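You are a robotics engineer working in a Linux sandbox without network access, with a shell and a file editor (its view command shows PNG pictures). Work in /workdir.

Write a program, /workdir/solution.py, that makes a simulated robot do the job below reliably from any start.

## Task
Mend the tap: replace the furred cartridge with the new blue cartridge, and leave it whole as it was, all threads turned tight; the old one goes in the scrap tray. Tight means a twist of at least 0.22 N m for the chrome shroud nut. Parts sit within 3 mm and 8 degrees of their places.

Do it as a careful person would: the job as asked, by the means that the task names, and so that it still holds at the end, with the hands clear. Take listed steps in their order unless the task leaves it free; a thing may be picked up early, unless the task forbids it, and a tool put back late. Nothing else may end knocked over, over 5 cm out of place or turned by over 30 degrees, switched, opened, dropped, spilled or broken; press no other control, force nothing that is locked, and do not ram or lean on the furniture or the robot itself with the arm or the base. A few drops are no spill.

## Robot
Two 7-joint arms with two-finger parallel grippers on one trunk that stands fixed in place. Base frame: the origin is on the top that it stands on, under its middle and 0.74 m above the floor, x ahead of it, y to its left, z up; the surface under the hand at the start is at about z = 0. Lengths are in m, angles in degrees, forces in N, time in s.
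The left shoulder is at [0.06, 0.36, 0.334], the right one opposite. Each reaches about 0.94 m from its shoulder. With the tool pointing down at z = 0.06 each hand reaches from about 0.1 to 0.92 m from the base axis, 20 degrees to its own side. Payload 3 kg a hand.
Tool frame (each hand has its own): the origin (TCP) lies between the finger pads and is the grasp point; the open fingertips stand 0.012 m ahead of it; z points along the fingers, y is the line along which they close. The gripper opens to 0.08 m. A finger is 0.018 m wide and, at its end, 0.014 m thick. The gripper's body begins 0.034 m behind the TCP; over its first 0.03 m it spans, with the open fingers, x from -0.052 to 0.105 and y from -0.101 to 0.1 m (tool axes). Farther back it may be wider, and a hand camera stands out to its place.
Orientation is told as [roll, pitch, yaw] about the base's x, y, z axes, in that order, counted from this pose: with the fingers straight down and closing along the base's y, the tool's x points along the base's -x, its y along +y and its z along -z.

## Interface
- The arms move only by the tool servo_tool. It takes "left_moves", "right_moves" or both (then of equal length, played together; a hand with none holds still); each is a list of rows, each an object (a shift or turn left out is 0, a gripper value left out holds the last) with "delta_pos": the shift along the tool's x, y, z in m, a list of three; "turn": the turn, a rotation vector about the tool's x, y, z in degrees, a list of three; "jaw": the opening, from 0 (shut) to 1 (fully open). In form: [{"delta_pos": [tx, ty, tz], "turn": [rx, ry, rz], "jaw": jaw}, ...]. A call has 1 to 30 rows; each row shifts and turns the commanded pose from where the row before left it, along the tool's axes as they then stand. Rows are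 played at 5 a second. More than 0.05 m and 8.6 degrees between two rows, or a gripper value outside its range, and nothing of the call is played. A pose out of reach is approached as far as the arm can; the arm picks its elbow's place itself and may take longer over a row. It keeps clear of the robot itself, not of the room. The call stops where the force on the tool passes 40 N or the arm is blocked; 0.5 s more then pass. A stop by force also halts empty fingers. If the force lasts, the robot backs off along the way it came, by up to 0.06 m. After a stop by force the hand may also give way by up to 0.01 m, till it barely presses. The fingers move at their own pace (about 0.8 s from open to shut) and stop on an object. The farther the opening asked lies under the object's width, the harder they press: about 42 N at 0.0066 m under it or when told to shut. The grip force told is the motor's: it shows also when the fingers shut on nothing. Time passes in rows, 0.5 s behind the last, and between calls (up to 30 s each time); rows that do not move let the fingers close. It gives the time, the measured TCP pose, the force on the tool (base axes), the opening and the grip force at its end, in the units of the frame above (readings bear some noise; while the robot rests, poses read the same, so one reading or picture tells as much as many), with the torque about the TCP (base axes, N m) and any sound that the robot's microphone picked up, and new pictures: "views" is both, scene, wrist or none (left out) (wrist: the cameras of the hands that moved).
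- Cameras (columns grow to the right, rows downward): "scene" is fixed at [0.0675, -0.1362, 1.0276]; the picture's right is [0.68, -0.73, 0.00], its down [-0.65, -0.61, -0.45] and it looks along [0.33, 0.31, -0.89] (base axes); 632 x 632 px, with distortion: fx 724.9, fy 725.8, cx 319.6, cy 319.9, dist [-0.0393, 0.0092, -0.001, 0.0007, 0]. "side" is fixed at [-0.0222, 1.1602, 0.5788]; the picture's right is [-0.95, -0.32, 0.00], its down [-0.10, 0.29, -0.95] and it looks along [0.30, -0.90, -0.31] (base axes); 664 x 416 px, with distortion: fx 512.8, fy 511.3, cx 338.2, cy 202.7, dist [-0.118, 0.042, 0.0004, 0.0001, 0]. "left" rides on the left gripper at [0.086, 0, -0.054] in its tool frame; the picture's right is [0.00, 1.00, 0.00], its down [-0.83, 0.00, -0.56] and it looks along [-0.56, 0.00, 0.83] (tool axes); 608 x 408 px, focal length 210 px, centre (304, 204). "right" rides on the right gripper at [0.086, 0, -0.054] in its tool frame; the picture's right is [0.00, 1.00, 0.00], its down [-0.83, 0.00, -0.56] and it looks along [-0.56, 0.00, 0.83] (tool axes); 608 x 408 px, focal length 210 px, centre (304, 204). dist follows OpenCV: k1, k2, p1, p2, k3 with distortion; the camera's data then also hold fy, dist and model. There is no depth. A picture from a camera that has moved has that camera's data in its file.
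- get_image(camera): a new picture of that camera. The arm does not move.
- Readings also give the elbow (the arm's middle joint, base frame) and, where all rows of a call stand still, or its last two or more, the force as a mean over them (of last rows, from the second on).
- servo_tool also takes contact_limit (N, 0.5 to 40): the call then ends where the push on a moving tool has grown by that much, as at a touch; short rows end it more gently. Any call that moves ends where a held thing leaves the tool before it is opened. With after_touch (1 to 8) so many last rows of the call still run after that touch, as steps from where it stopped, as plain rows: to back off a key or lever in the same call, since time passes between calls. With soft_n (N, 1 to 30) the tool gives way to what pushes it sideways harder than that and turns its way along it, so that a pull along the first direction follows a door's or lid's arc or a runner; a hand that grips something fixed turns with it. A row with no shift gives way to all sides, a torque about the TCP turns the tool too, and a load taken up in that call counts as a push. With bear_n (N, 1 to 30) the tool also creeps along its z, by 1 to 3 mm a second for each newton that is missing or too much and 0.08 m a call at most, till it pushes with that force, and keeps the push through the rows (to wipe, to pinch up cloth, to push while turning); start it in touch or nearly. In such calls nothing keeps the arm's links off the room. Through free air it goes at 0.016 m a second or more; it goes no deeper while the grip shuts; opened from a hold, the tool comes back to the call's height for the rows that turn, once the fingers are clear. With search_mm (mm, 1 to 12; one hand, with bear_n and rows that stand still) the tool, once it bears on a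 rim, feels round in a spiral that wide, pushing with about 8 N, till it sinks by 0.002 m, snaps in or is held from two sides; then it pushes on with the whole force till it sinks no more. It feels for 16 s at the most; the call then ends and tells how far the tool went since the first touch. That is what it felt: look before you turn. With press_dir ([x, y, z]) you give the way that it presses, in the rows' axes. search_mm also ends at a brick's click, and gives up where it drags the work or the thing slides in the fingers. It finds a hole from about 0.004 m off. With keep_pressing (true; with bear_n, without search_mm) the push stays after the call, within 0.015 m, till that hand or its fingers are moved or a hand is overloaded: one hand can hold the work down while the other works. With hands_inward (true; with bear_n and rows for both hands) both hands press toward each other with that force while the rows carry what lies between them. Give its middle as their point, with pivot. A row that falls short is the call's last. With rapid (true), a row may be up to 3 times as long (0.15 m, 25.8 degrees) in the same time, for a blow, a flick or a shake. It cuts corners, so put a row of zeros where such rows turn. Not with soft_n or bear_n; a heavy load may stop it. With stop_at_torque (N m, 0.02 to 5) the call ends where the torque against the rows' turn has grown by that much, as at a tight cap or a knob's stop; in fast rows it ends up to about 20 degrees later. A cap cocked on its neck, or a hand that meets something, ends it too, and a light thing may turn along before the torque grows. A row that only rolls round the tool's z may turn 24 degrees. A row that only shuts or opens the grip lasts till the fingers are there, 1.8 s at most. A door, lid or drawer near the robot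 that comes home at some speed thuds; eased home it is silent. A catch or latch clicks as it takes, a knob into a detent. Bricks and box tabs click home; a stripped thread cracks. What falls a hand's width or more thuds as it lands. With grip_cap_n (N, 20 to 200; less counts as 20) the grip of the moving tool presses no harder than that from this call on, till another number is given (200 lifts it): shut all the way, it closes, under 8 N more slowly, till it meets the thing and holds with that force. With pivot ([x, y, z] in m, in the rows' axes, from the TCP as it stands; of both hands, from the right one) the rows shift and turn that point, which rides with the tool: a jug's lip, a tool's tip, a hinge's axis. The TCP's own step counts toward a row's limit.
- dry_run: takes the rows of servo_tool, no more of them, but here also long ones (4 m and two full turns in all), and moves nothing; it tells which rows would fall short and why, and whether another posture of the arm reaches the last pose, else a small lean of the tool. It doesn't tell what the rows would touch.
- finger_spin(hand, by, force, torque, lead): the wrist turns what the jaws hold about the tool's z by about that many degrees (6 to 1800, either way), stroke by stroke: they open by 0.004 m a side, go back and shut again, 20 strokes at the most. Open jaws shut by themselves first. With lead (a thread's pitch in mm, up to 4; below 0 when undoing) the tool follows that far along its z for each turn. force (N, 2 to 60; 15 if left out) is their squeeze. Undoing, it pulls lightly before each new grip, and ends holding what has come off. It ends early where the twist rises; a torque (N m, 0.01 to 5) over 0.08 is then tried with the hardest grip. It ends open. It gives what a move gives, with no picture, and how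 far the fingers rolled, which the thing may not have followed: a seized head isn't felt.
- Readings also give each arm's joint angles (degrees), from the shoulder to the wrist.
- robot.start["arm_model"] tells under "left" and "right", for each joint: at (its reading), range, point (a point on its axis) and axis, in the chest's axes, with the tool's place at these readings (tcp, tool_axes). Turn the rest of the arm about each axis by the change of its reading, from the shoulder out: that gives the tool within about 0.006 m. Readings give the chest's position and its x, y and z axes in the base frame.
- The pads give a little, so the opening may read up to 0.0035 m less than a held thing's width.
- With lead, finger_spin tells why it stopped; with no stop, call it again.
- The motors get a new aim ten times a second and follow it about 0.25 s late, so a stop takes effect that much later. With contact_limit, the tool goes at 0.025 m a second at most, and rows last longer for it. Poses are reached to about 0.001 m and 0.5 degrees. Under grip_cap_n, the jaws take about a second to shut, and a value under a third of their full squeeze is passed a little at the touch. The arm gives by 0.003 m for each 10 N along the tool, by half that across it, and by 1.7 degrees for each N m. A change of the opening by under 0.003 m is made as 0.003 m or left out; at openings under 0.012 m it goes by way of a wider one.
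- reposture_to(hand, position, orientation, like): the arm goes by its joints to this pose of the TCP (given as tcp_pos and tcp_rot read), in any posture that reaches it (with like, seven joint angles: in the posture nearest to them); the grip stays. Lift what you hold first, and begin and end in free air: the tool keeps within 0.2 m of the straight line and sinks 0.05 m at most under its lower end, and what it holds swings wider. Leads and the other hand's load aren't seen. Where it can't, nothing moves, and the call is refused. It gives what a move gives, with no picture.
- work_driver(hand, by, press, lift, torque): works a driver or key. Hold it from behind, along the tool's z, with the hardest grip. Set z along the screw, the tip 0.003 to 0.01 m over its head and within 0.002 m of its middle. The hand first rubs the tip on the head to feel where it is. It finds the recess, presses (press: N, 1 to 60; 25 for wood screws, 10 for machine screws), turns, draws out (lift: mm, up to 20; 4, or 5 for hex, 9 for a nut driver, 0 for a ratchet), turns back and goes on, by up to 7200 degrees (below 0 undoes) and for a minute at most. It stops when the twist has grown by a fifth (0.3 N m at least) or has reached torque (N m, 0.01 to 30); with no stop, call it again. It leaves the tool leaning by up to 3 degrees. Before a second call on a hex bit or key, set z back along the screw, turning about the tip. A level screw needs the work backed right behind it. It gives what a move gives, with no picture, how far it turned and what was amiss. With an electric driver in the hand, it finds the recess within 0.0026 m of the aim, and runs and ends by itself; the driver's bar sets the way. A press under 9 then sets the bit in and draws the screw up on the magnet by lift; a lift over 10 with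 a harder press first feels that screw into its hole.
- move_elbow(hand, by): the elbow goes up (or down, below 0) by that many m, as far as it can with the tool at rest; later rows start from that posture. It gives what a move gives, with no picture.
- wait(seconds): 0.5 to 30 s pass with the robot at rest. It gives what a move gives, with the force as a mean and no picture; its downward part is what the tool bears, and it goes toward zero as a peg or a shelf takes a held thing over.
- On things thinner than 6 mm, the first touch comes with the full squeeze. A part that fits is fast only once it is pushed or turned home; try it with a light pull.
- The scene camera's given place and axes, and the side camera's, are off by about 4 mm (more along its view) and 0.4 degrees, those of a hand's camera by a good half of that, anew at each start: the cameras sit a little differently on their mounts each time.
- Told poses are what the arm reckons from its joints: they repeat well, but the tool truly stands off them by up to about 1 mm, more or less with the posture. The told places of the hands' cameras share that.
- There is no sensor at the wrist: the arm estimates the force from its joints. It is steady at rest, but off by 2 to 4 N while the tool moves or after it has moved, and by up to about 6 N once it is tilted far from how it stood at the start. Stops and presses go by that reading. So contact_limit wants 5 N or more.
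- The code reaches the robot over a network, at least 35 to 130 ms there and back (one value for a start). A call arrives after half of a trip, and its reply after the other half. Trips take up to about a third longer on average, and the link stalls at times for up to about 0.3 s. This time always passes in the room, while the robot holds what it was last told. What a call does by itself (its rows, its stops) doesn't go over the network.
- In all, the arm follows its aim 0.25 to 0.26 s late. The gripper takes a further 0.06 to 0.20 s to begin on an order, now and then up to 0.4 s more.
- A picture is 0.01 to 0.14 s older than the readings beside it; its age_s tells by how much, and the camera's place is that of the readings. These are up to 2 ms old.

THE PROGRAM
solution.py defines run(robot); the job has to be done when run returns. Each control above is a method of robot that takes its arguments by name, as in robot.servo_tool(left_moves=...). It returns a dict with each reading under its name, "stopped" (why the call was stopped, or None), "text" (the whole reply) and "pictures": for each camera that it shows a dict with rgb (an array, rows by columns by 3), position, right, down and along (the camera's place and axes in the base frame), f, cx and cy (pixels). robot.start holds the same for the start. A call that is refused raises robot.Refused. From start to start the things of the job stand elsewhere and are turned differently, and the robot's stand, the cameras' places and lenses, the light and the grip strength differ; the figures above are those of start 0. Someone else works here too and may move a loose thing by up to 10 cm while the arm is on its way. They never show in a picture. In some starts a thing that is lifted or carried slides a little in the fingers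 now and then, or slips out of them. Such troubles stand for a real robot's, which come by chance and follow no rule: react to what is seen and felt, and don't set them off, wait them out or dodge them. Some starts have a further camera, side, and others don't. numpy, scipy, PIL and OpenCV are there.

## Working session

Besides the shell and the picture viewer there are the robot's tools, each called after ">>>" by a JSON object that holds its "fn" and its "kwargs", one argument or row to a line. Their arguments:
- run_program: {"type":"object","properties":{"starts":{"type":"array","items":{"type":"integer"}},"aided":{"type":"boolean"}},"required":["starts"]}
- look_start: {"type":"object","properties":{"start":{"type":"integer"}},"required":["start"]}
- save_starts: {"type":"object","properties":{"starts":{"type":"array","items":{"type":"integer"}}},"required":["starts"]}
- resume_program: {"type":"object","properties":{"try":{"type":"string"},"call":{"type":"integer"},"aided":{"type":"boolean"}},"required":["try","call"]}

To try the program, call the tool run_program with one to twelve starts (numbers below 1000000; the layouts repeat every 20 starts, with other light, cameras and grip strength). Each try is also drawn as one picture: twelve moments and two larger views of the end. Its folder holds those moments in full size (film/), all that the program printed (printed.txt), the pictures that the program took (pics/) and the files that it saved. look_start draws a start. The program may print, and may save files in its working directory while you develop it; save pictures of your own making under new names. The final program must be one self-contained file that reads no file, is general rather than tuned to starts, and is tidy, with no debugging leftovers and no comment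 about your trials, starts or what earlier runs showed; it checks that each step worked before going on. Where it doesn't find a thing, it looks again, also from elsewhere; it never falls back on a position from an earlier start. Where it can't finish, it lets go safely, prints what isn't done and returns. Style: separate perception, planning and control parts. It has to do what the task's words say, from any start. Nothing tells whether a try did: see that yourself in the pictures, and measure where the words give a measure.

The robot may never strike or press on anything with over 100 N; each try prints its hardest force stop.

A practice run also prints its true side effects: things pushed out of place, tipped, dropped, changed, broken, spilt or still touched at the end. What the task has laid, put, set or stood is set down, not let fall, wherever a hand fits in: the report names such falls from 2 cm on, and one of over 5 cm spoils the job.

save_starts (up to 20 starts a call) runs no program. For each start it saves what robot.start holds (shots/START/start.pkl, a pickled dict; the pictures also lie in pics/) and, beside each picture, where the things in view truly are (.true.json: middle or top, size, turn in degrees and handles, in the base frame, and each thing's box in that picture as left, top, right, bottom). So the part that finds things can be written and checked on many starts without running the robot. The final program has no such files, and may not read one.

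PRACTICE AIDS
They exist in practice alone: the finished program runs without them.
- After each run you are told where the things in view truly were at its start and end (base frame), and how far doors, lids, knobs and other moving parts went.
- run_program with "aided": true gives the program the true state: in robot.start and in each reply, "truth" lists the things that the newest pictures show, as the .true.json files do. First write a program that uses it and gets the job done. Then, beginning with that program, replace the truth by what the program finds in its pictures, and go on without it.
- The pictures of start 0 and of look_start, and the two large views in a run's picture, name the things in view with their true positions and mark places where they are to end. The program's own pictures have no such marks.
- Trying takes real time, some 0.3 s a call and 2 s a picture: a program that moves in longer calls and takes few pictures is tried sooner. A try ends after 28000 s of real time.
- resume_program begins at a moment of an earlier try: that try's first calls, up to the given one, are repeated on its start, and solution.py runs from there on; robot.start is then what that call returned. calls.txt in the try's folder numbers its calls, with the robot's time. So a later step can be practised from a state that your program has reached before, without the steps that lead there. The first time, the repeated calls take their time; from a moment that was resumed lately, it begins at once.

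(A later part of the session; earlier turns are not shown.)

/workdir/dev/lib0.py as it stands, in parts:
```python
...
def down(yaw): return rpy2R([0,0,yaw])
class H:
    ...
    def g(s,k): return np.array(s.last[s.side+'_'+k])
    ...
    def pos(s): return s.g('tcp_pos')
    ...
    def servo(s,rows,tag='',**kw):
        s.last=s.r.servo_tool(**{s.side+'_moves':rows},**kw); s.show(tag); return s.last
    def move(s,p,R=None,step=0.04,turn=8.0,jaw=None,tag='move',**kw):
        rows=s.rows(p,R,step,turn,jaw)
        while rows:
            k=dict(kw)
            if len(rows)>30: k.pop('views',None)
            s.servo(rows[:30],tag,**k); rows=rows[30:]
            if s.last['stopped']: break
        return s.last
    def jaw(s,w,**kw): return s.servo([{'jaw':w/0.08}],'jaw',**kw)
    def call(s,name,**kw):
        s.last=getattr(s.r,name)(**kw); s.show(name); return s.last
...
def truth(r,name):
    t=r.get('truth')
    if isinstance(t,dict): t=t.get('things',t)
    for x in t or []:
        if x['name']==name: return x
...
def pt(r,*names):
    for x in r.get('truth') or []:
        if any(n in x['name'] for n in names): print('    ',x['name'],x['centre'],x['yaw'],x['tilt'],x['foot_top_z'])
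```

```bash
cd /workdir; cat runs/007_start0/printed.txt | cut -c1-600; tail -3 runs/007_start0/calls.txt
```

```text
move t 209.8 p [0.3855 0.1    0.2996] r [-0.1 -0.1 -0.3] F [ 0.  -1.  -1.5] T [ 0.01 -0.04 -0.02] w 0.08 g 0.0 | []
move t 213.0 p [0.3975 0.5498 0.3523] r [0.1 0.2 0.1] F [-0.1 -1.4  0.2] T [0.02 0.05 0.13] w 0.08 g 0.2 | []
move t 215.1 p [ 0.3999 -0.1003  0.3002] r [ 0.  -0.1  0. ] F [-0.9  0.1 -1.5] T [ 0.12  0.02 -0.11] w 0.08 g 0.0 | []
move t 217.7 p [0.3053 0.2148 0.1901] r [ 0.   0.1 75.2] F [-0.7 -1.5 -0.4] T [ 0.24 -0.07 -0.05] w 0.08 g 0.0 | []
wait t 218.7 p [0.3052 0.2145 0.1904] r [ 0.  -0.1 75. ] F [-0.6 -1.5 -0.6] T [ 0.36 -0.03  0.03] w 0.08 g 0.1 | []
wait t 220.3 p [0.3052 0.2145 0.1904] r [ 0.  -0.1 75. ] F [-0.5 -1.6 -0.7] T [ 0.36 -0.04  0.02] w 0.08 g 0.0 | []
 t 221.1 p [0.3052 0.2144 0.1904] r [ 0.  -0.1 75. ] F [-0.5 -1.6 -0.7] T [ 0.35 -0.03  0.02] w 0.08 g 0.0 | []
 t 221.8 p [0.3053 0.2145 0.1904] r [ 0.  -0.1 75. ] F [-0.5 -1.6 -0.6] T [ 0.36 -0.03  0.03] w 0.08 g 0.0 | []
 t 222.6 p [0.3052 0.2145 0.1904] r [ 0.  -0.1 75. ] F [-0.4 -1.6 -0.6] T [ 0.35 -0.02  0.03] w 0.08 g 0.1 | []
 t 223.3 p [0.3053 0.2144 0.1904] r [ 0.  -0.1 75. ] F [-0.5 -1.5 -0.7] T [ 0.35 -0.03  0.03] w 0.08 g 0.1 | []
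 t 224.1 p [0.3052 0.2145 0.1904] r [ 0.  -0.1 75. ] F [-0.5 -1.5 -0.6] T [ 0.35 -0.03  0.03] w 0.08 g 0.1 | []
move t 226.3 p [0.3047 0.2144 0.1003] r [ 0.   0.3 15. ] F [0.7 0.  0. ] T [ 0.07  0.12 -0.03] w 0.08 g 0.0 | []
{'stopped': None, 'text': 'every row is in reach', 'every row is in reach': '', 'truth': [{'name': 'blue cartridge', 'centre': [0.385, -0.03, 0.108], 'size': [0.028, 0.028, 0.06], 'yaw': -175.0, 'tilt': 0, 'foot_top_z': [0.078, 0.138]}, {'name': 'chrome shroud nut', 'centre': [0.305, 0.214, 0.027], 'size': [0.05, 0.05, 0.029], 'yaw': 180.0, 'tilt': 0, 'foot_top_z': [0.012, 0.041]}, {'name': 'white tap head', 'centre': [0.269, 0.062, 0.027], 'size': [0.042, 0.042, 0.029], 'yaw': -90.0, 'tilt': 0, 'foot_top_z': [0.012, 0.041]}, {'name': 'furred cartridge', 'centre': [0.404, 0.133, 0.046], 'size'
move t 228.6 p [0.3056 0.2131 0.1001] r [-0.3 -0.1 75. ] F [ 0.1 -0.7 -1.5] T [0.17 0.15 0.03] w 0.08 g 0.1 | []
move t 230.7 p [0.3052 0.214  0.1003] r [-0.1  0.  14.8] F [ 0.2 -1.4 -2.4] T [ 0.21  0.1  -0.07] w 0.08 g 0.1 | []
move t 233.0 p [0.3044 0.2144 0.1   ] r [ -0.1   0.3 -44.8] F [-0.5 -2.5 -2.8] T [ 0.26 -0.05 -0.1 ] w 0.08 g 0.1 | []
move t 234.7 p [0.3049 0.2143 0.1   ] r [  0.    0.2 -83.8] F [ 0.  -1.2 -2.6] T [0.15 0.02 0.05] w 0.08 g 0.1 | ["right hand out of reach, approached as far as the arm can: row 6 (row 6: the arm would meet the robot's body; short by 0.0 m and 6.0 degrees)"]
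move t 237.3 p [0.3054 0.2127 0.0501] r [  0.    0.2 -83.8] F [0.4 1.4 0.1] T [-0.07 -0.03  0.04] w 0.08 g 0.0 | []
move t 238.0 p [0.3053 0.2127 0.0491] r [  0.1   0.2 -83.8] F [0.8 1.5 0.2] T [-0.13  0.06  0.13] w 0.08 g 0.1 | ["right hand out of reach, approached as far as the arm can: row 1 (row 1: the arm would meet the robot's body; short by 0.006 m and 0.0 degrees)"]
jaw t 239.7 p [0.305  0.2131 0.0491] r [  0.1   0.2 -83.8] F [ 0.3  1.6 -0.3] T [-0.08  0.08  0.15] w 0.0486 g 41.8 | []
move t 241.1 p [0.3058 0.214  0.1809] r [  0.    0.2 -83.8] F [-0.5 -1.2 -2.4] T [0.22 0.   0.02] w 0.0486 g 41.9 | []
     chrome shroud nut [0.306, 0.216, 0.158] 180.0 0 [0.144, 0.173]
move t 243.9 p [ 0.3846 -0.0298  0.1804] r [-0.1 -0.1  0. ] F [-0.8  0.5 -1.6] T [ 0.05 -0.11 -0.07] w 0.0486 g 41.8 | []
move t 245.4 p [ 0.3849 -0.0298  0.1597] r [-0.1 -0.1 -0.2] F [-0.3 -0.8 -0.7] T [0.13 0.06 0.05] w 0.0486 g 41.9 | []
move t 246.2 p [ 0.3848 -0.0302  0.1582] r [0.2 0.3 0.2] F [-0.2 -1.7 -1.5] T [0.39 0.05 0.  ] w 0.0486 g 41.3 | []
     blue cartridge [0.385, -0.03, 0.108] -175.0 0 [0.078, 0.138]
     chrome shroud nut [0.384, -0.03, 0.136] -96.0 0 [0.121, 0.15]
move t 249.8 p [ 0.3865 -0.0299  0.1315] r [0.2 0.  0.2] F [ 3.7  0.7 -3. ] T [ 0.2  -0.09  0.05] w 0.0486 g 42.2 | ["stopped in row 15 (right hand): the force on the tool changed by as much as was asked; the commanded pose now lies on the row's line, as far along as the tool got"]
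     blue cartridge [0.385, -0.03, 0.108] -175.0 0 [0.078, 0.138]
     chrome shroud nut [0.385, -0.03, 0.109] -97.0 0 [0.094, 0.123]
 t 251.4 p [ 0.3863 -0.0297  0.1314] r [0.2 0.1 0.2] F [-0.4 -1.3  5.8] T [ 0.14  0.08 -0.1 ] w 0.0486 g 41.5 | []
     blue cartridge [0.385, -0.03, 0.108] -175.0 0 [0.078, 0.138]
     chrome shroud nut [0.385, -0.03, 0.109] -97.0 0 [0.094, 0.123]
99 246.2 s servo_tool
100 249.8 s servo_tool
101 251.4 s servo_tool
```

```bash
cd /workdir/dev; cat > e7.py <<'EOF'
def run(robot):
    h=H(robot,'right')
    c=np.array([0.385,-0.03,0.137])
    h.jaw(0.07); pt(h.last,'nut')
    h.move([c[0],c[1],0.135],down(68))
    h.move([c[0],c[1],0.110],down(68),step=0.004,views='wrist'); pt(h.last,'nut')
    h.call('finger_spin',hand='right',by=1440,lead=1.5,torque=0.4)
    h.servo([{}],views='wrist'); pt(h.last,'nut','blue')
    h.jaw(0)
    for i in range(3):
        h.servo([{}]*4,'still')
    for i in range(8):
        h.servo([{'turn':[0,0,1]},{},{},{}],'turn'); 
    h.servo([{}],views='wrist'); pt(h.last,'nut','blue')
    h.jaw(0.08)
    h.move([c[0],c[1],0.19],views='wrist'); pt(h.last,'nut','blue')
    n=[0.269,0.062]
    h.move([n[0],n[1],0.19],down(112.5))
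    h.move([n[0],n[1],0.06],down(112.5),contact_limit=8)
    h.move([n[0],n[1],0.028],down(112.5),step=0.005,contact_limit=8)
    h.jaw(0)
    h.move([n[0],n[1],0.18],views='wrist'); pt(h.last,'head')
    h.move([c[0],c[1],0.18])
    h.move([c[0],c[1],0.158],step=0.003,views='wrist'); pt(h.last,'head')
    h.move([c[0],c[1],0.13],step=0.002,contact_limit=6,views='wrist'); pt(h.last,'head')
    for i in range(5):
        h.servo([{'delta_pos':[0,0,0.0015]},{},{}],'push')
    h.jaw(0.07)
    h.move([c[0],c[1],0.19],views='wrist'); pt(h.last,'nut','blue','head')
EOF
cat lib0.py e7.py > ../solution.py
```

```text
(no output)
```

>>> {"fn": "resume_program", "kwargs": {
  "try": "007_start0",
  "call": 101,
  "aided": true
}}

```text
start 0: the program ran to its end; ended at 369 s after 36 calls; force stops 0; side effects: none; picture: runs/008_start0/film.png
truly, at the start (base frame, m): blue cartridge middle [0.259, 0.135, 0.042], turned -175.0 degrees; chrome shroud nut middle [0.385, -0.03, 0.104], turned -90.0 degrees; white tap head middle [0.385, -0.03, 0.137], turned -90.0 degrees; scrap top [0.403, 0.132, 0.016], turned 150.0 degrees; pillar tap leaflet middle [0.613, 0.029, 0.133], turned -92.0 degrees; yellow t-shirt middle [0.437, -0.295, 0.022], its own corners (two of the hem, then the upper outer ends) [[0.386, -0.318, 0.003], [0.441, -0.289, 0.002], [0.469, -0.357, 0.001], [0.393, -0.18, 0.002]], the middle of its top edge [0.482, -0.26, 0.002], 22% lying open; east sash window middle [1.015, -0.05, 0.552], slid to 0.0 (shut 0.0, open 0.45); scrap tray middle [0.403, 0.132, 0.023], turned 150.0 degrees
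truly, at the end (base frame, m): blue cartridge middle [0.386, -0.03, 0.108], turned -175.0 degrees; chrome shroud nut middle [0.385, -0.03, 0.105], turned -85.0 degrees; white tap head middle [0.269, 0.062, 0.027], turned -90.0 degrees; furred cartridge middle [0.404, 0.133, 0.046], turned -90.0 degrees; scrap top [0.403, 0.132, 0.016], turned 150.0 degrees; pillar tap body middle [0.357, -0.03, 0.057], turned -90.0 degrees; tap parts board middle [0.355, 0.065, 0.006], turned -90.0 degrees; scrap tray middle [0.403, 0.132, 0.023], turned 150.0 degrees; pillar tap leaflet middle [0.613, 0.029, 0.133], turned -92.0 degrees; yellow t-shirt middle [0.437, -0.295, 0.022], its own corners (two of the hem, then the upper outer ends) [[0.386, -0.318, 0.003], [0.441, -0.289, 0.002], [0.469, -0.357, 0.001], [0.393, -0.18, 0.002]], the middle of its top edge [0.482, -0.26, 0.002], 22% lying open; tray goods board middle [0.365, -0.125, -0.179], turned -90.0 degrees
truly, parts that move: east sash window slides from 0 (shut) to 450 (open) mm: 0 at the start, 0 to 0 on the way, 0 at the end
's body; short by 0.005 m and 3.0 degrees)"]
move t 352.7 p [ 0.372  -0.0203  0.1896] r [   0.2    0.2 -116.7] F [ 1.4 -1.3 -1.8] T [0.23 0.23 0.05] w 0.08 g 0.0 | ["right hand out of reach, approached as far as the arm can: row 1 (row 1: the arm would meet the robot's body; short by 0.004 m and 3.0 degrees)"]
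jaw t 354.1 p [ 0.372  -0.0203  0.1896] r [   0.2    0.2 -116.7] F [ 1.5 -1.4 -1.8] T [0.23 0.24 0.05] w 0.0 g 32.8 | []
move t 354.9 p [ 0.372  -0.0203  0.1896] r [   0.2    0.2 -116.7] F [ 1.5 -1.3 -1.8] T [0.23 0.24 0.05] w 0.0 g 32.7 | ["right hand out of reach, approached as far as the arm can: row 1 (row 1: the arm would meet the robot's body; short by 0.033 m and 0.0 degrees)"]
     white tap head [0.269, 0.062, 0.027] -90.0 0 [0.012, 0.041]
move t 355.6 p [ 0.3855 -0.0301  0.1794] r [ 1.000e-01  2.000e-01 -1.166e+02] F [ 0.6 -0.5 -2.3] T [ 0.06  0.05 -0.03] w 0.0 g 32.2 | []
move t 357.8 p [ 0.3852 -0.0294  0.1586] r [   0.2    0.2 -116.7] F [-0.3 -0.7 -0.9] T [0.18 0.09 0.06] w 0.0 g 33.1 | []
     white tap head [0.269, 0.062, 0.027] -90.0 0 [0.012, 0.041]
move t 359.8 p [ 0.3856 -0.0297  0.15  ] r [   0.2    0.2 -116.7] F [ 0.8 -0.3  0.2] T [0.11 0.2  0.08] w 0.0 g 32.3 | ["stopped in row 7 (right hand): the force on the tool changed by as much as was asked; the commanded pose now lies on the row's line, as far along as the tool got"]
     white tap head [0.269, 0.062, 0.027] -90.0 0 [0.012, 0.041]
push t 360.9 p [ 0.3853 -0.0293  0.1501] r [   0.2    0.2 -116.7] F [ 0.9 -1.4  2.3] T [0.2  0.09 0.08] w 0.0 g 32.0 | []
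push t 362.1 p [ 0.3855 -0.0292  0.15  ] r [   0.2    0.2 -116.7] F [-0.3 -1.4  6.6] T [0.23 0.05 0.09] w 0.0 g 32.6 | []
push t 363.2 p [ 0.3855 -0.0293  0.1499] r [   0.3    0.4 -116.7] F [-0.5 -1.   9.6] T [0.23 0.06 0.07] w 0.0 g 32.5 | []
push t 364.4 p [ 0.3856 -0.0292  0.15  ] r [   0.3    0.4 -116.7] F [-1.7 -1.  14.5] T [ 0.19 -0.01  0.02] w 0.0 g 32.9 | []
push t 365.6 p [ 0.3858 -0.0292  0.15  ] r [   0.3    0.4 -116.7] F [-1.7 -1.1 18. ] T [ 0.2  -0.01  0.03] w 0.0 g 32.8 | []
jaw t 367.8 p [ 0.3856 -0.0292  0.15  ] r [   0.2    0.2 -116.7] F [ 0.   0.3 -0.3] T [0.03 0.02 0.12] w 0.0694 g 0.1 | []
move t 368.8 p [ 0.384  -0.0309  0.183 ] r [   0.2    0.2 -116.7] F [ 0.8  0.4 -3.6] T [0.08 0.12 0.01] w 0.0694 g 0.0 | []
     blue cartridge [0.386, -0.03, 0.108] -175.0 0 [0.078, 0.138]
     chrome shroud nut [0.385, -0.03, 0.105] -85.0 0 [0.09, 0.119]
     white tap head [0.269, 0.062, 0.027] -90.0 0 [0.012, 0.041]
```

```bash
cd /workdir; cat runs/008_start0/printed.txt | cut -c1-400; tail -1 runs/008_start0/calls.txt
```

```text
jaw t 253.0 p [ 0.386  -0.0299  0.1316] r [0.1 0.2 0.2] F [ 0.1 -0.5  0.5] T [ 0.15  0.07 -0.1 ] w 0.0694 g 0.0 | []
     chrome shroud nut [0.385, -0.03, 0.109] -97.0 0 [0.094, 0.123]
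move t 255.4 p [ 0.3844 -0.0297  0.1336] r [-0.4  0.2 67.8] F [ 0.2 -0.4 -2. ] T [ 0.2   0.18 -0.03] w 0.0694 g 0.1 | []
move t 257.2 p [ 0.3849 -0.0305  0.1106] r [ 0.1  0.  68.1] F [-0.8 -0.7 -0.3] T [ 0.1  -0.05  0.07] w 0.0694 g 0.0 | []
     chrome shroud nut [0.385, -0.03, 0.109] -97.0 0 [0.094, 0.123]
finger_spin t 328.9 p [ 0.3852 -0.0295  0.1058] r [  0.3   0.2 -92.7] F [ 1.  -3.7 -0.6] T [ 0.49  0.18 -0.05] w 0.0733 g 0.0 | ['fingers rolled: 1060.0', 'strokes: 7']
 t 329.7 p [ 0.3852 -0.0294  0.1058] r [  0.3   0.2 -92.7] F [ 0.9 -3.7 -0.7] T [ 0.49  0.16 -0.05] w 0.0733 g 0.0 | []
     blue cartridge [0.385, -0.03, 0.108] -175.0 0 [0.078, 0.138]
     chrome shroud nut [0.385, -0.03, 0.105] -78.0 0 [0.09, 0.119]
jaw t 331.4 p [ 0.3852 -0.0294  0.1058] r [  0.3   0.2 -92.7] F [ 0.9 -3.1 -0.7] T [ 0.22 -0.31 -0.01] w 0.0483 g 42.3 | []
still t 332.8 p [ 0.3852 -0.0294  0.1058] r [  0.3   0.2 -92.7] F [ 2.  -2.3 -1.1] T [ 0.28 -0.31 -0.18] w 0.0483 g 41.9 | []
still t 334.2 p [ 0.3852 -0.0294  0.1058] r [  0.3   0.2 -92.7] F [ 0.3 -3.5  0.1] T [ 0.51  0.51 -0.09] w 0.0483 g 42.4 | []
still t 335.5 p [ 0.3852 -0.0294  0.1058] r [  0.2   0.2 -92.7] F [ 0.1 -2.6 -1. ] T [ 0.21 -0.31 -0.04] w 0.0483 g 41.5 | []
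turn t 336.9 p [ 0.3852 -0.0295  0.1058] r [  0.2   0.2 -93.5] F [ 1.3 -2.6 -1. ] T [ 0.34 -0.32 -0.06] w 0.0483 g 41.5 | []
turn t 338.2 p [ 0.3852 -0.0295  0.1058] r [  0.2   0.2 -94.6] F [ 2.9 -1.4 -1.1] T [ 0.17 -0.15 -0.12] w 0.0483 g 41.7 | []
turn t 339.6 p [ 0.3852 -0.0295  0.1058] r [  0.2   0.2 -95.6] F [-0.6 -3.3  1.4] T [0.53 0.45 0.04] w 0.0483 g 41.9 | []
turn t 340.9 p [ 0.3852 -0.0295  0.1058] r [  0.2   0.2 -96.6] F [-0.9 -2.3  0.3] T [ 0.2  -0.12  0.03] w 0.0483 g 41.7 | []
turn t 342.3 p [ 0.3852 -0.0295  0.1057] r [  0.2   0.2 -97.6] F [ 1.3 -0.6 -1.2] T [ 0.06 -0.31 -0.06] w 0.0483 g 42.3 | []
turn t 343.6 p [ 0.3852 -0.0295  0.1057] r [  0.2   0.3 -98.6] F [-0.8 -1.9 -1.3] T [ 0.4   0.44 -0.11] w 0.0483 g 41.6 | []
turn t 345.0 p [ 0.3852 -0.0295  0.1057] r [  0.2   0.3 -99.4] F [ 1.7 -0.3 -2.9] T [ 0.21  0.19 -0.17] w 0.0483 g 42.3 | []
turn t 346.4 p [ 0.3852 -0.0295  0.1057] r [   0.2    0.3 -100.4] F [-1.1  0.5 -2.4] T [-0.12 -0.61 -0.12] w 0.0483 g 42.2 | []
 t 347.1 p [ 0.3852 -0.0295  0.1057] r [   0.2    0.3 -100.4] F [-2.6 -0.1 -1.1] T [-0.05 -0.32  0.07] w 0.0483 g 41.7 | []
     blue cartridge [0.385, -0.03, 0.108] -175.0 0 [0.078, 0.138]
     chrome shroud nut [0.385, -0.03, 0.105] -85.0 0 [0.09, 0.119]
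jaw t 348.1 p [ 0.3852 -0.0295  0.1057] r [   0.2    0.3 -100.5] F [-0.7  0.  -2.1] T [ 0.08 -0.11 -0.02] w 0.08 g 0.0 | []
move t 349.3 p [ 0.3852 -0.0303  0.1904] r [   0.2    0.3 -100.5] F [ 0.2 -1.6 -2.1] T [ 0.18 -0.01 -0.2 ] w 0.08 g 0.1 | []
     blue cartridge [0.385, -0.03, 0.108] -175.0 0 [0.078, 0.138]
     chrome shroud nut [0.385, -0.03, 0.105] -86.0 0 [0.09, 0.119]
move t 350.5 p [ 0.3725 -0.0192  0.1897] r [   0.2    0.2 -116.2] F [ 1.4 -2.  -1.2] T [ 0.33  0.22 -0.06] w 0.08 g 0.0 | ["right hand out of reach, approached as far as the arm can: row 3 (row 3: the arm would meet the robot's body; short by 0.008 m and 8.0 degrees)"]
move t 351.2 p [ 0.3726 -0.0194  0.1898] r [   0.2    0.2 -116.1] F [ 1.3 -2.  -1.1] T [ 0.33  0.21 -0.06] w 0.08 g 0.1 | ["right hand out of reach, approached as far as the arm can: row 1 (row 1: the arm would meet the robot's body; short by 0.011 m and 8.0 degrees)"]
move t 352.0 p [ 0.3726 -0.0194  0.1898] r [   0.2    0.2 -116.1] F [ 1.4 -2.  -1.2] T [ 0.33  0.22 -0.06] w 0.08 g 0.2 | ["right hand out of reach, approached as far as the arm can: row 1 (row 1: the arm would meet the robot's body; short by 0.005 m and 3.0 degrees)"]
move t 352.7 p [ 0.372  -0.0203  0.1896] r [   0.2    0.2 -116.7] F [ 1.4 -1.3 -1.8] T [0.23 0.23 0.05] w 0.08 g 0.0 | ["right hand out of reach, approached as far as the arm can: row 1 (row 1: the arm would meet the robot's body; short by 0.004 m and 3.0 degrees)"]
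jaw t 354.1 p [ 0.372  -0.0203  0.1896] r [   0.2    0.2 -116.7] F [ 1.5 -1.4 -1.8] T [0.23 0.24 0.05] w 0.0 g 32.8 | []
move t 354.9 p [ 0.372  -0.0203  0.1896] r [   0.2    0.2 -116.7] F [ 1.5 -1.3 -1.8] T [0.23 0.24 0.05] w 0.0 g 32.7 | ["right hand out of reach, approached as far as the arm can: row 1 (row 1: the arm would meet the robot's body; short by 0.033 m and 0.0 degrees)"]
     white tap head [0.269, 0.062, 0.027] -90.0 0 [0.012, 0.041]
move t 355.6 p [ 0.3855 -0.0301  0.1794] r [ 1.000e-01  2.000e-01 -1.166e+02] F [ 0.6 -0.5 -2.3] T [ 0.06  0.05 -0.03] w 0.0 g 32.2 | []
move t 357.8 p [ 0.3852 -0.0294  0.1586] r [   0.2    0.2 -116.7] F [-0.3 -0.7 -0.9] T [0.18 0.09 0.06] w 0.0 g 33.1 | []
     white tap head [0.269, 0.062, 0.027] -90.0 0 [0.012, 0.041]
move t 359.8 p [ 0.3856 -0.0297  0.15  ] r [   0.2    0.2 -116.7] F [ 0.8 -0.3  0.2] T [0.11 0.2  0.08] w 0.0 g 32.3 | ["stopped in row 7 (right hand): the force on the tool changed by as much as was asked; the commanded pose now lies on the row's line, as far along as the tool got"]
     white tap head [0.269, 0.062, 0.027] -90.0 0 [0.012, 0.041]
push t 360.9 p [ 0.3853 -0.0293  0.1501] r [   0.2    0.2 -116.7] F [ 0.9 -1.4  2.3] T [0.2  0.09 0.08] w 0.0 g 32.0 | []
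push t 362.1 p [ 0.3855 -0.0292  0.15  ] r [   0.2    0.2 -116.7] F [-0.3 -1.4  6.6] T [0.23 0.05 0.09] w 0.0 g 32.6 | []
push t 363.2 p [ 0.3855 -0.0293  0.1499] r [   0.3    0.4 -116.7] F [-0.5 -1.   9.6] T [0.23 0.06 0.07] w 0.0 g 32.5 | []
push t 364.4 p [ 0.3856 -0.0292  0.15  ] r [   0.3    0.4 -116.7] F [-1.7 -1.  14.5] T [ 0.19 -0.01  0.02] w 0.0 g 32.9 | []
push t 365.6 p [ 0.3858 -0.0292  0.15  ] r [   0.3    0.4 -116.7] F [-1.7 -1.1 18. ] T [ 0.2  -0.01  0.03] w 0.0 g 32.8 | []
jaw t 367.8 p [ 0.3856 -0.0292  0.15  ] r [   0.2    0.2 -116.7] F [ 0.   0.3 -0.3] T [0.03 0.02 0.12] w 0.0694 g 0.1 | []
move t 368.8 p [ 0.384  -0.0309  0.183 ] r [   0.2    0.2 -116.7] F [ 0.8  0.4 -3.6] T [0.08 0.12 0.01] w 0.0694 g 0.0 | []
     blue cartridge [0.386, -0.03, 0.108] -175.0 0 [0.078, 0.138]
     chrome shroud nut [0.385, -0.03, 0.105] -85.0 0 [0.09, 0.119]
     white tap head [0.269, 0.062, 0.027] -90.0 0 [0.012, 0.041]
137 368.8 s servo_tool
```

```bash
cd /workdir/dev; cat >> lib0.py <<'EOF'
def yawto(h,dy,tag='yaw',**kw):
    n=int(np.ceil(abs(dy)/20)); return h.servo([{'turn':[0,0,-dy/n]}]*n,tag,**kw)
EOF
cat > e8.py <<'EOF'
def run(robot):
    h=H(robot,'right')
    c=np.array([0.385,-0.03,0.137])
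    h.jaw(0.07); pt(h.last,'nut')
    yawto(h,180); print(h.g('joint angles'), h.last['text'])
    h.move([c[0],c[1],0.12],step=0.004)
    h.move([c[0],c[1],0.106],step=0.003)
    h.jaw(0)
    h.call('wait',seconds=1)
    for i in range(30):
        h.servo([{'turn':[0,0,1]}]+[{}]*2,'turn'); 
        if i%5==4: h.servo([{}],views='wrist'); pt(h.last,'nut','body')
EOF
cat lib0.py e8.py > ../solution.py; sed -n 116,121p ../runs/008_start0/calls.txt
```

```text
116 343.6 s servo_tool
117 345.0 s servo_tool
118 346.4 s servo_tool
119 347.1 s servo_tool
120 348.1 s servo_tool
121 349.3 s servo_tool
```

>>> {"fn": "resume_program", "kwargs": {
  "try": "008_start0",
  "call": 119,
  "aided": true
}}

```text
start 0: the program ran to its end; ended at 396 s after 42 calls; force stops 0; side effects: tp nut is still touched; picture: runs/009_start0/film.png
truly, at the start (base frame, m): blue cartridge middle [0.259, 0.135, 0.042], turned -175.0 degrees; chrome shroud nut middle [0.385, -0.03, 0.104], turned -90.0 degrees; white tap head middle [0.385, -0.03, 0.137], turned -90.0 degrees; scrap top [0.403, 0.132, 0.016], turned 150.0 degrees; pillar tap leaflet middle [0.613, 0.029, 0.133], turned -92.0 degrees; yellow t-shirt middle [0.437, -0.295, 0.022], its own corners (two of the hem, then the upper outer ends) [[0.386, -0.318, 0.003], [0.441, -0.289, 0.002], [0.469, -0.357, 0.001], [0.393, -0.18, 0.002]], the middle of its top edge [0.482, -0.26, 0.002], 22% lying open; east sash window middle [1.015, -0.05, 0.552], slid to 0.0 (shut 0.0, open 0.45); scrap tray middle [0.403, 0.132, 0.023], turned 150.0 degrees
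truly, at the end (base frame, m): blue cartridge middle [0.385, -0.03, 0.108], turned -175.0 degrees; chrome shroud nut middle [0.385, -0.03, 0.104], turned -116.0 degrees; white tap head middle [0.269, 0.062, 0.027], turned -90.0 degrees; furred cartridge middle [0.404, 0.133, 0.046], turned -90.0 degrees; scrap top [0.403, 0.132, 0.016], turned 150.0 degrees; pillar tap body middle [0.357, -0.03, 0.057], turned -90.0 degrees; tap parts board middle [0.355, 0.065, 0.006], turned -90.0 degrees; scrap tray middle [0.403, 0.132, 0.023], turned 150.0 degrees; pillar tap leaflet middle [0.613, 0.029, 0.133], turned -92.0 degrees; yellow t-shirt middle [0.437, -0.295, 0.022], its own corners (two of the hem, then the upper outer ends) [[0.386, -0.318, 0.003], [0.441, -0.289, 0.002], [0.469, -0.357, 0.001], [0.393, -0.18, 0.002]], the middle of its top edge [0.482, -0.26, 0.002], 22% lying open; tray goods board middle [0.365, -0.125, -0.179], turned -90.0 degrees
truly, parts that move: east sash window slides from 0 (shut) to 450 (open) mm: 0 at the start, 0 to 0 on the way, 0 at the end
.4  0.2 -1.7] T [-0.03  0.15 -0.04] w 0.0483 g 41.6 | []
turn t 378.8 p [ 0.3855 -0.0293  0.1066] r [-0.1 -0.3 62.5] F [ 0.6  0.7 -1.4] T [-0.08  0.09  0.03] w 0.0483 g 42.0 | []
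turn t 379.9 p [ 0.3855 -0.0293  0.1066] r [-0.1 -0.3 61.5] F [ 0.1  0.1 -1. ] T [0.12 0.03 0.08] w 0.0483 g 41.5 | []
turn t 381.1 p [ 0.3856 -0.0293  0.1066] r [-0.1 -0.3 60.5] F [ 0.2 -0.1 -0.8] T [-0.13 -0.01 -0.08] w 0.0483 g 42.4 | []
turn t 382.2 p [ 0.3856 -0.0293  0.1066] r [-0.1 -0.3 59.5] F [ 0.4  0.1 -0.9] T [0.06 0.05 0.02] w 0.0483 g 41.8 | []
 t 383.0 p [ 0.3856 -0.0293  0.1066] r [-0.1 -0.3 59.5] F [ 0.6  0.  -0.9] T [ 0.06  0.06 -0.01] w 0.0483 g 41.5 | []
     chrome shroud nut [0.385, -0.03, 0.104] -106.0 0 [0.09, 0.119]
     pillar tap body [0.357, -0.03, 0.057] -90.0 0 [0.012, 0.102]
turn t 384.2 p [ 0.3856 -0.0293  0.1066] r [-0.1 -0.3 58.5] F [ 0.1 -0.2 -1.1] T [ 0.18  0.07 -0.07] w 0.0483 g 42.0 | []
turn t 385.3 p [ 0.3856 -0.0293  0.1066] r [-0.1 -0.3 57.5] F [ 0.  -0.6 -0.9] T [0.23 0.11 0.03] w 0.0483 g 41.7 | []
turn t 386.5 p [ 0.3856 -0.0293  0.1066] r [-0.1 -0.3 56.5] F [ 1.4 -0.7 -1.4] T [ 0.02  0.15 -0.04] w 0.0483 g 42.2 | []
turn t 387.7 p [ 0.3856 -0.0293  0.1066] r [-0.1 -0.3 55.5] F [ 0.6 -0.3 -1.4] T [ 0.02 -0.08  0.01] w 0.0483 g 42.1 | []
turn t 388.8 p [ 0.3856 -0.0293  0.1066] r [-0.1 -0.3 54.6] F [ 0.6 -0.5 -0.9] T [0.04 0.12 0.05] w 0.0483 g 41.9 | []
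 t 389.6 p [ 0.3856 -0.0293  0.1066] r [-0.1 -0.3 54.6] F [ 0.5 -0.2 -0.8] T [0.05 0.12 0.1 ] w 0.0483 g 42.0 | []
     chrome shroud nut [0.385, -0.03, 0.104] -110.0 0 [0.09, 0.119]
     pillar tap body [0.357, -0.03, 0.057] -90.0 0 [0.012, 0.102]
turn t 390.8 p [ 0.3856 -0.0293  0.1066] r [-0.1 -0.3 53.3] F [ 0.3  0.5 -0.7] T [ 0.21  0.06 -0.02] w 0.0483 g 41.8 | []
turn t 391.9 p [ 0.3857 -0.0294  0.1066] r [-0.1 -0.3 52.3] F [ 0.3 -0.4  0. ] T [-0.02 -0.15 -0.1 ] w 0.0483 g 41.5 | []
turn t 393.1 p [ 0.3857 -0.0294  0.1066] r [-0.1 -0.3 51.3] F [ 0.2  0.5 -0.2] T [-0.07  0.04 -0.01] w 0.0483 g 42.1 | []
turn t 394.2 p [ 0.3857 -0.0294  0.1065] r [-0.1 -0.3 50.3] F [ 0.7  0.3 -0.4] T [ 0.09 -0.05  0.08] w 0.0483 g 42.1 | []
turn t 395.4 p [ 0.3857 -0.0294  0.1065] r [-0.1 -0.3 49.3] F [0.  0.1 0.1] T [ 0.08 -0.06  0.14] w 0.0483 g 41.7 | []
 t 396.2 p [ 0.3857 -0.0294  0.1065] r [-0.1 -0.3 49.3] F [0.  0.3 0.1] T [-0.05 -0.15  0.13] w 0.0483 g 41.8 | []
     chrome shroud nut [0.385, -0.03, 0.104] -116.0 0 [0.09, 0.119]
     pillar tap body [0.357, -0.03, 0.057] -90.0 0 [0.012, 0.102]
```

```bash
cd /workdir; cat runs/009_start0/printed.txt | cut -c1-300; tail -1 runs/009_start0/calls.txt
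```

```text
jaw t 348.1 p [ 0.3851 -0.0297  0.1058] r [   0.2    0.3 -100.4] F [-0.8 -0.1 -2.3] T [ 0.12 -0.11 -0.01] w 0.0704 g 0.0 | []
     chrome shroud nut [0.385, -0.03, 0.105] -85.0 0 [0.09, 0.119]
yaw t 350.5 p [ 0.3852 -0.0299  0.1063] r [-0.2 -0.3 79.7] F [-0.3 -0.7 -1.6] T [ 0.2  -0.01 -0.07] w 0.0704 g 0.1 | []
[ 74.   12.4 -26.6 144.5  13.3  24.6 -43.9] t: 350.5
left_tcp_pos: [0.3975, 0.5501, 0.352]
left_tcp_rot: [0.1, 0.1, 0.1]
left_contact_force: [0.2, -1.0, 0.2]
left_wrist_torque: [0.09, 0.09, 0.08]
left_width: 0.08
left_gripper_force: 0.0
left_joint angles: [51.3, -72.2, -57.6, 139.4, -54.0, 95.9, 17.8]
left_elbow: [-0.0651, 0.628, 0.4731]
right_tcp_pos: [0.3852, -0.0299, 0.1063]
right_tcp_rot: [-0.2, -0.3, 79.7]
right_contact_force: [-0.3, -0.7, -1.6]
right_wrist_torque: [0.2, -0.01, -0.07]
right_width: 0.0704
right_gripper_force: 0.1
right_joint angles: [74.0, 12.4, -26.6, 144.5, 13.3, 24.6, -43.9]
right_elbow: [0.1341, -0.236, 0.6271]
right joints allow a turn about the tool's z of: [190.0, -180.0]
chest position: [-0.0001, 0.0, 0.334]
chest axes: [[1.0, 0.0, 0.0], [0.0, 1.0, 0.0], [0.0, 0.0, 1.0]]
stops so far: 2, the hardest at 40 N
move t 351.8 p [ 0.3849 -0.0301  0.1192] r [-0.2 -0.3 79.3] F [-0.9 -0.6 -3.5] T [ 0.07 -0.1  -0.1 ] w 0.0704 g 0.1 | []
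move t 353.4 p [ 0.3854 -0.0293  0.1066] r [-0.2 -0.3 79.2] F [ 0.3 -0.5 -0.8] T [0.18 0.06 0.08] w 0.0704 g 0.0 | []
jaw t 355.1 p [ 0.3853 -0.0292  0.1067] r [-0.2 -0.3 79.3] F [ 0.1 -0.6 -0.6] T [0.24 0.14 0.14] w 0.0483 g 41.8 | []
wait t 356.6 p [ 0.3853 -0.0292  0.1067] r [-0.2 -0.3 79.3] F [ 0.2 -0.5 -0.6] T [0.23 0.15 0.14] w 0.0483 g 42.3 | []
turn t 357.8 p [ 0.3853 -0.0292  0.1067] r [-0.2 -0.3 78.3] F [ 0.  -0.2 -1.2] T [ 0.11  0.03 -0.15] w 0.0483 g 41.9 | []
turn t 358.9 p [ 0.3853 -0.0292  0.1067] r [-0.2 -0.3 77.5] F [ 0.7 -0.7 -0.8] T [ 0.07 -0.04  0.01] w 0.0483 g 41.9 | []
turn t 360.1 p [ 0.3853 -0.0292  0.1067] r [-0.1 -0.3 76.5] F [ 0.4  0.  -0.8] T [0.27 0.09 0.17] w 0.0483 g 41.8 | []
turn t 361.3 p [ 0.3853 -0.0292  0.1067] r [-0.1 -0.3 75.5] F [ 0.8  0.  -0.7] T [0.17 0.07 0.03] w 0.0483 g 42.1 | []
turn t 362.4 p [ 0.3854 -0.0292  0.1066] r [-0.1 -0.3 74.5] F [ 0.7  0.3 -0.7] T [0.07 0.13 0.1 ] w 0.0483 g 42.0 | []
 t 363.2 p [ 0.3854 -0.0292  0.1067] r [-0.1 -0.3 74.5] F [ 0.8  0.3 -0.6] T [0.07 0.14 0.08] w 0.0483 g 41.9 | []
     chrome shroud nut [0.385, -0.03, 0.104] -90.0 0 [0.09, 0.119]
     pillar tap body [0.357, -0.03, 0.057] -90.0 0 [0.012, 0.102]
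turn t 364.4 p [ 0.3854 -0.0292  0.1066] r [-0.1 -0.3 73.3] F [ 1.1  0.2 -1.1] T [ 0.03 -0.04 -0.07] w 0.0483 g 42.1 | []
turn t 365.6 p [ 0.3854 -0.0292  0.1066] r [-0.1 -0.3 72.5] F [ 0.9  0.2 -0.6] T [ 0.02 -0.04  0.07] w 0.0483 g 42.3 | []
turn t 366.7 p [ 0.3854 -0.0292  0.1066] r [-0.1 -0.3 71.5] F [ 0.2  0.3 -0.5] T [-0.07 -0.22  0.06] w 0.0483 g 41.8 | []
turn t 367.9 p [ 0.3854 -0.0292  0.1066] r [-0.1 -0.3 70.5] F [ 0.  -0.4 -0.2] T [ 0.05  0.06 -0.02] w 0.0483 g 41.9 | []
turn t 369.1 p [ 0.3854 -0.0292  0.1066] r [-0.1 -0.3 69.5] F [ 0.7  0.1 -1.5] T [-0.07  0.05 -0.03] w 0.0483 g 42.2 | []
 t 369.8 p [ 0.3854 -0.0292  0.1066] r [-0.1 -0.3 69.5] F [ 0.6  0.1 -1.3] T [0.03 0.13 0.01] w 0.0483 g 41.9 | []
     chrome shroud nut [0.385, -0.03, 0.104] -96.0 0 [0.09, 0.119]
     pillar tap body [0.357, -0.03, 0.057] -90.0 0 [0.012, 0.102]
turn t 371.0 p [ 0.3854 -0.0292  0.1066] r [-0.1 -0.3 68.5] F [ 0.4  0.5 -1.9] T [ 0.09 -0.03 -0.03] w 0.0483 g 41.9 | []
turn t 372.2 p [ 0.3855 -0.0293  0.1066] r [-0.1 -0.3 67.5] F [ 0.2  0.1 -1.8] T [ 0.08 -0.1   0.  ] w 0.0483 g 42.0 | []
turn t 373.3 p [ 0.3855 -0.0293  0.1066] r [-0.1 -0.3 66.5] F [ 0.8 -0.1 -1.8] T [0.21 0.04 0.04] w 0.0483 g 42.3 | []
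turn t 374.5 p [ 0.3855 -0.0293  0.1066] r [-0.1 -0.3 65.5] F [ 0.7  0.  -1.4] T [ 0.03 -0.04 -0.06] w 0.0483 g 41.6 | []
turn t 375.6 p [ 0.3855 -0.0293  0.1066] r [-0.1 -0.3 64.5] F [ 0.6  0.3 -1.4] T [-0.06  0.1  -0.06] w 0.0483 g 42.0 | []
 t 376.4 p [ 0.3855 -0.0293  0.1066] r [-0.1 -0.3 64.5] F [ 0.7  0.3 -1.4] T [-0.08  0.12 -0.07] w 0.0483 g 41.9 | []
     chrome shroud nut [0.385, -0.03, 0.104] -101.0 0 [0.09, 0.119]
     pillar tap body [0.357, -0.03, 0.057] -90.0 0 [0.012, 0.102]
turn t 377.6 p [ 0.3855 -0.0293  0.1066] r [-0.1 -0.3 63.5] F [ 0.4  0.2 -1.7] T [-0.03  0.15 -0.04] w 0.0483 g 41.6 | []
turn t 378.8 p [ 0.3855 -0.0293  0.1066] r [-0.1 -0.3 62.5] F [ 0.6  0.7 -1.4] T [-0.08  0.09  0.03] w 0.0483 g 42.0 | []
turn t 379.9 p [ 0.3855 -0.0293  0.1066] r [-0.1 -0.3 61.5] F [ 0.1  0.1 -1. ] T [0.12 0.03 0.08] w 0.0483 g 41.5 | []
turn t 381.1 p [ 0.3856 -0.0293  0.1066] r [-0.1 -0.3 60.5] F [ 0.2 -0.1 -0.8] T [-0.13 -0.01 -0.08] w 0.0483 g 42.4 | []
turn t 382.2 p [ 0.3856 -0.0293  0.1066] r [-0.1 -0.3 59.5] F [ 0.4  0.1 -0.9] T [0.06 0.05 0.02] w 0.0483 g 41.8 | []
 t 383.0 p [ 0.3856 -0.0293  0.1066] r [-0.1 -0.3 59.5] F [ 0.6  0.  -0.9] T [ 0.06  0.06 -0.01] w 0.0483 g 41.5 | []
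     chrome shroud nut [0.385, -0.03, 0.104] -106.0 0 [0.09, 0.119]
     pillar tap body [0.357, -0.03, 0.057] -90.0 0 [0.012, 0.102]
turn t 384.2 p [ 0.3856 -0.0293  0.1066] r [-0.1 -0.3 58.5] F [ 0.1 -0.2 -1.1] T [ 0.18  0.07 -0.07] w 0.0483 g 42.0 | []
turn t 385.3 p [ 0.3856 -0.0293  0.1066] r [-0.1 -0.3 57.5] F [ 0.  -0.6 -0.9] T [0.23 0.11 0.03] w 0.0483 g 41.7 | []
turn t 386.5 p [ 0.3856 -0.0293  0.1066] r [-0.1 -0.3 56.5] F [ 1.4 -0.7 -1.4] T [ 0.02  0.15 -0.04] w 0.0483 g 42.2 | []
turn t 387.7 p [ 0.3856 -0.0293  0.1066] r [-0.1 -0.3 55.5] F [ 0.6 -0.3 -1.4] T [ 0.02 -0.08  0.01] w 0.0483 g 42.1 | []
turn t 388.8 p [ 0.3856 -0.0293  0.1066] r [-0.1 -0.3 54.6] F [ 0.6 -0.5 -0.9] T [0.04 0.12 0.05] w 0.0483 g 41.9 | []
 t 389.6 p [ 0.3856 -0.0293  0.1066] r [-0.1 -0.3 54.6] F [ 0.5 -0.2 -0.8] T [0.05 0.12 0.1 ] w 0.0483 g 42.0 | []
     chrome shroud nut [0.385, -0.03, 0.104] -110.0 0 [0.09, 0.119]
     pillar tap body [0.357, -0.03, 0.057] -90.0 0 [0.012, 0.102]
turn t 390.8 p [ 0.3856 -0.0293  0.1066] r [-0.1 -0.3 53.3] F [ 0.3  0.5 -0.7] T [ 0.21  0.06 -0.02] w 0.0483 g 41.8 | []
turn t 391.9 p [ 0.3857 -0.0294  0.1066] r [-0.1 -0.3 52.3] F [ 0.3 -0.4  0. ] T [-0.02 -0.15 -0.1 ] w 0.0483 g 41.5 | []
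turn t 393.1 p [ 0.3857 -0.0294  0.1066] r [-0.1 -0.3 51.3] F [ 0.2  0.5 -0.2] T [-0.07  0.04 -0.01] w 0.0483 g 42.1 | []
turn t 394.2 p [ 0.3857 -0.0294  0.1065] r [-0.1 -0.3 50.3] F [ 0.7  0.3 -0.4] T [ 0.09 -0.05  0.08] w 0.0483 g 42.1 | []
turn t 395.4 p [ 0.3857 -0.0294  0.1065] r [-0.1 -0.3 49.3] F [0.  0.1 0.1] T [ 0.08 -0.06  0.14] w 0.0483 g 41.7 | []
 t 396.2 p [ 0.3857 -0.0294  0.1065] r [-0.1 -0.3 49.3] F [0.  0.3 0.1] T [-0.05 -0.15  0.13] w 0.0483 g 41.8 | []
     chrome shroud nut [0.385, -0.03, 0.104] -116.0 0 [0.09, 0.119]
     pillar tap body [0.357, -0.03, 0.057] -90.0 0 [0.012, 0.102]
161 396.2 s servo_tool
```

```bash
cd /workdir/dev; cat > e9.py <<'EOF'
def run(robot):
    h=H(robot,'right'); h.show=lambda tag='':None
    out=[]
    for i in range(40):
        h.servo([{'turn':[0,0,2.0]}]+[{}]*2,'turn'); 
        ex=[x for x in h.last['text'].split('\n') if x.startswith(('heard','stopped'))]
        out.append(f"y{h.g('tcp_rot')[2]} z{h.pos[2]} Fz{h.g('contact_force')[2]} Tz{h.g('wrist_torque')[2]} w{h.g('width')} {ex or ''}")
        if i%8==7: h.servo([{}],views='wrist'); t=truth(h.last,'chrome shroud nut'); out.append(str((t['centre'],t['yaw'],truth(h.last,'pillar tap body')['yaw'])))
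    print(*out,sep='\n')
EOF
cat lib0.py e9.py > ../solution.py
```

```text
(no output)
```

>>> {"fn": "resume_program", "kwargs": {
  "try": "009_start0",
  "call": 161,
  "aided": true
}}

```text
start 0: the program ran to its end; ended at 447 s after 45 calls; force stops 0; side effects: tp nut is still touched; picture: runs/010_start0/film.png
truly, at the start (base frame, m): blue cartridge middle [0.259, 0.135, 0.042], turned -175.0 degrees; chrome shroud nut middle [0.385, -0.03, 0.104], turned -90.0 degrees; white tap head middle [0.385, -0.03, 0.137], turned -90.0 degrees; scrap top [0.403, 0.132, 0.016], turned 150.0 degrees; pillar tap leaflet middle [0.613, 0.029, 0.133], turned -92.0 degrees; yellow t-shirt middle [0.437, -0.295, 0.022], its own corners (two of the hem, then the upper outer ends) [[0.386, -0.318, 0.003], [0.441, -0.289, 0.002], [0.469, -0.357, 0.001], [0.393, -0.18, 0.002]], the middle of its top edge [0.482, -0.26, 0.002], 22% lying open; east sash window middle [1.015, -0.05, 0.552], slid to 0.0 (shut 0.0, open 0.45); scrap tray middle [0.403, 0.132, 0.023], turned 150.0 degrees
truly, at the end (base frame, m): blue cartridge middle [0.385, -0.03, 0.108], turned -177.0 degrees; chrome shroud nut middle [0.385, -0.03, 0.104], turned -158.0 degrees; white tap head middle [0.268, 0.063, 0.027], turned -90.0 degrees; furred cartridge middle [0.404, 0.133, 0.046], turned -90.0 degrees; scrap top [0.403, 0.132, 0.016], turned 150.0 degrees; pillar tap body middle [0.357, -0.029, 0.057], turned -92.0 degrees; tap parts board middle [0.355, 0.065, 0.006], turned -90.0 degrees; scrap tray middle [0.403, 0.132, 0.023], turned 150.0 degrees; pillar tap leaflet middle [0.613, 0.029, 0.133], turned -92.0 degrees; yellow t-shirt middle [0.437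, -0.295, 0.022], its own corners (two of the hem, then the upper outer ends) [[0.386, -0.318, 0.003], [0.441, -0.289, 0.002], [0.469, -0.357, 0.001], [0.393, -0.18, 0.002]], the middle of its top edge [0.482, -0.26, 0.002], 22% lying open; tray goods board middle [0.365, -0.125, -0.179], turned -90.0 degrees
truly, parts that move: east sash window slides from 0 (shut) to 450 (open) mm: 0 at the start, 0 to 0 on the way, 0 at the end
y47.3 z0.1064 Fz0.0 Tz0.07 w0.0483 
y45.5 z0.1064 Fz-0.5 Tz-0.04 w0.0483 
y43.5 z0.1064 Fz-0.1 Tz0.18 w0.0483 
y41.4 z0.1064 Fz0.1 Tz0.36 w0.0483 
y39.7 z0.1064 Fz2.4 Tz0.08 w0.0483 
y37.8 z0.1064 Fz1.4 Tz0.35 w0.0483 
y36.0 z0.1064 Fz2.2 Tz0.33 w0.0483 
y34.1 z0.1064 Fz-0.2 Tz0.5 w0.0483 
([0.385, -0.03, 0.104], -131.0, -90.0)
y32.1 z0.1064 Fz0.1 Tz0.71 w0.0483 
y30.5 z0.1064 Fz-1.3 Tz0.73 w0.0483 
y28.5 z0.1064 Fz-1.7 Tz0.43 w0.0483 
y26.5 z0.1064 Fz-1.8 Tz0.82 w0.0483 
y24.8 z0.1064 Fz-1.8 Tz0.96 w0.0483 
y23.1 z0.1064 Fz0.0 Tz0.69 w0.0483 
y21.0 z0.1064 Fz0.0 Tz0.54 w0.0483 
y19.6 z0.1064 Fz-0.5 Tz0.73 w0.0483 
([0.385, -0.03, 0.104], -145.0, -90.0)
y17.7 z0.1064 Fz0.1 Tz0.98 w0.0486 
y15.6 z0.1064 Fz-1.9 Tz1.52 w0.0486 
y13.6 z0.1065 Fz-1.7 Tz1.22 w0.049 
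y11.6 z0.1065 Fz-0.8 Tz1.07 w0.049 
y9.6 z0.1063 Fz0.2 Tz1.03 w0.0493 
y7.5 z0.1063 Fz-1.7 Tz1.45 w0.0496 
y5.3 z0.1063 Fz-1.8 Tz1.27 w0.0496 
y3.4 z0.1064 Fz-1.4 Tz0.89 w0.0499 
([0.385, -0.03, 0.104], -152.0, -91.0)
y1.3 z0.1064 Fz-0.6 Tz1.15 w0.0499 
y-0.6 z0.1064 Fz-1.4 Tz1.07 w0.0499 
y-2.8 z0.1065 Fz-1.6 Tz0.95 w0.0499 
y-5.2 z0.1066 Fz-1.8 Tz0.95 w0.0499 
y-7.0 z0.1067 Fz-1.7 Tz0.78 w0.0499 
y-9.5 z0.1066 Fz0.1 Tz0.56 w0.0499 
y-11.6 z0.1067 Fz-1.9 Tz0.76 w0.0496 
y-13.6 z0.1068 Fz-0.1 Tz0.66 w0.0493 
([0.385, -0.03, 0.104], -155.0, -91.0)
y-16.2 z0.1068 Fz-0.5 Tz0.43 w0.0486 
y-18.0 z0.1069 Fz0.1 Tz0.37 w0.0486 
y-19.8 z0.107 Fz0.1 Tz0.6 w0.0483 
y-20.3 z0.107 Fz1.9 Tz1.27 w0.0483 
y-22.0 z0.1069 Fz2.8 Tz1.54 w0.0486 
y-24.5 z0.1069 Fz2.6 Tz1.25 w0.049 
y-26.5 z0.1069 Fz3.8 Tz1.07 w0.0493 
y-28.3 z0.1069 Fz1.9 Tz1.21 w0.0493 
([0.385, -0.03, 0.104], -158.0, -92.0)
```

```bash
cd /workdir/dev; ls ../runs; cat > e10.py <<'EOF'
def run(robot):
    h=H(robot,'right')
    c=np.array([0.385,-0.03,0.137])
    h.jaw(0.075)
    h.move([c[0],c[1],0.19])
    n=[0.269,0.062]
    h.move([n[0],n[1],0.19],down(112.5))
    h.move([n[0],n[1],0.06],down(112.5),contact_limit=8)
    h.move([n[0],n[1],0.028],down(112.5),step=0.005,contact_limit=8)
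    h.jaw(0)
    h.move([n[0],n[1],0.18],views='wrist'); pt(h.last,'head')
    h.move([c[0],c[1],0.18])
    h.move([c[0],c[1],0.158],step=0.003,views='wrist'); pt(h.last,'head')
    h.move([c[0],c[1],0.13],step=0.002,contact_limit=6,views='wrist'); pt(h.last,'head')
    for i in range(7):
        h.servo([{'delta_pos':[0,0,0.0012]},{},{}],'push')
    h.jaw(0.07)
    h.move([c[0],c[1],0.19],views='wrist'); pt(h.last,'nut','blue','head')
EOF
cat lib0.py e10.py > ../solution.py
```

```text
002_start0
003_start0
004_start0
005_start0
006_start0
007_start0
008_start0
009_start0
010_start0
```

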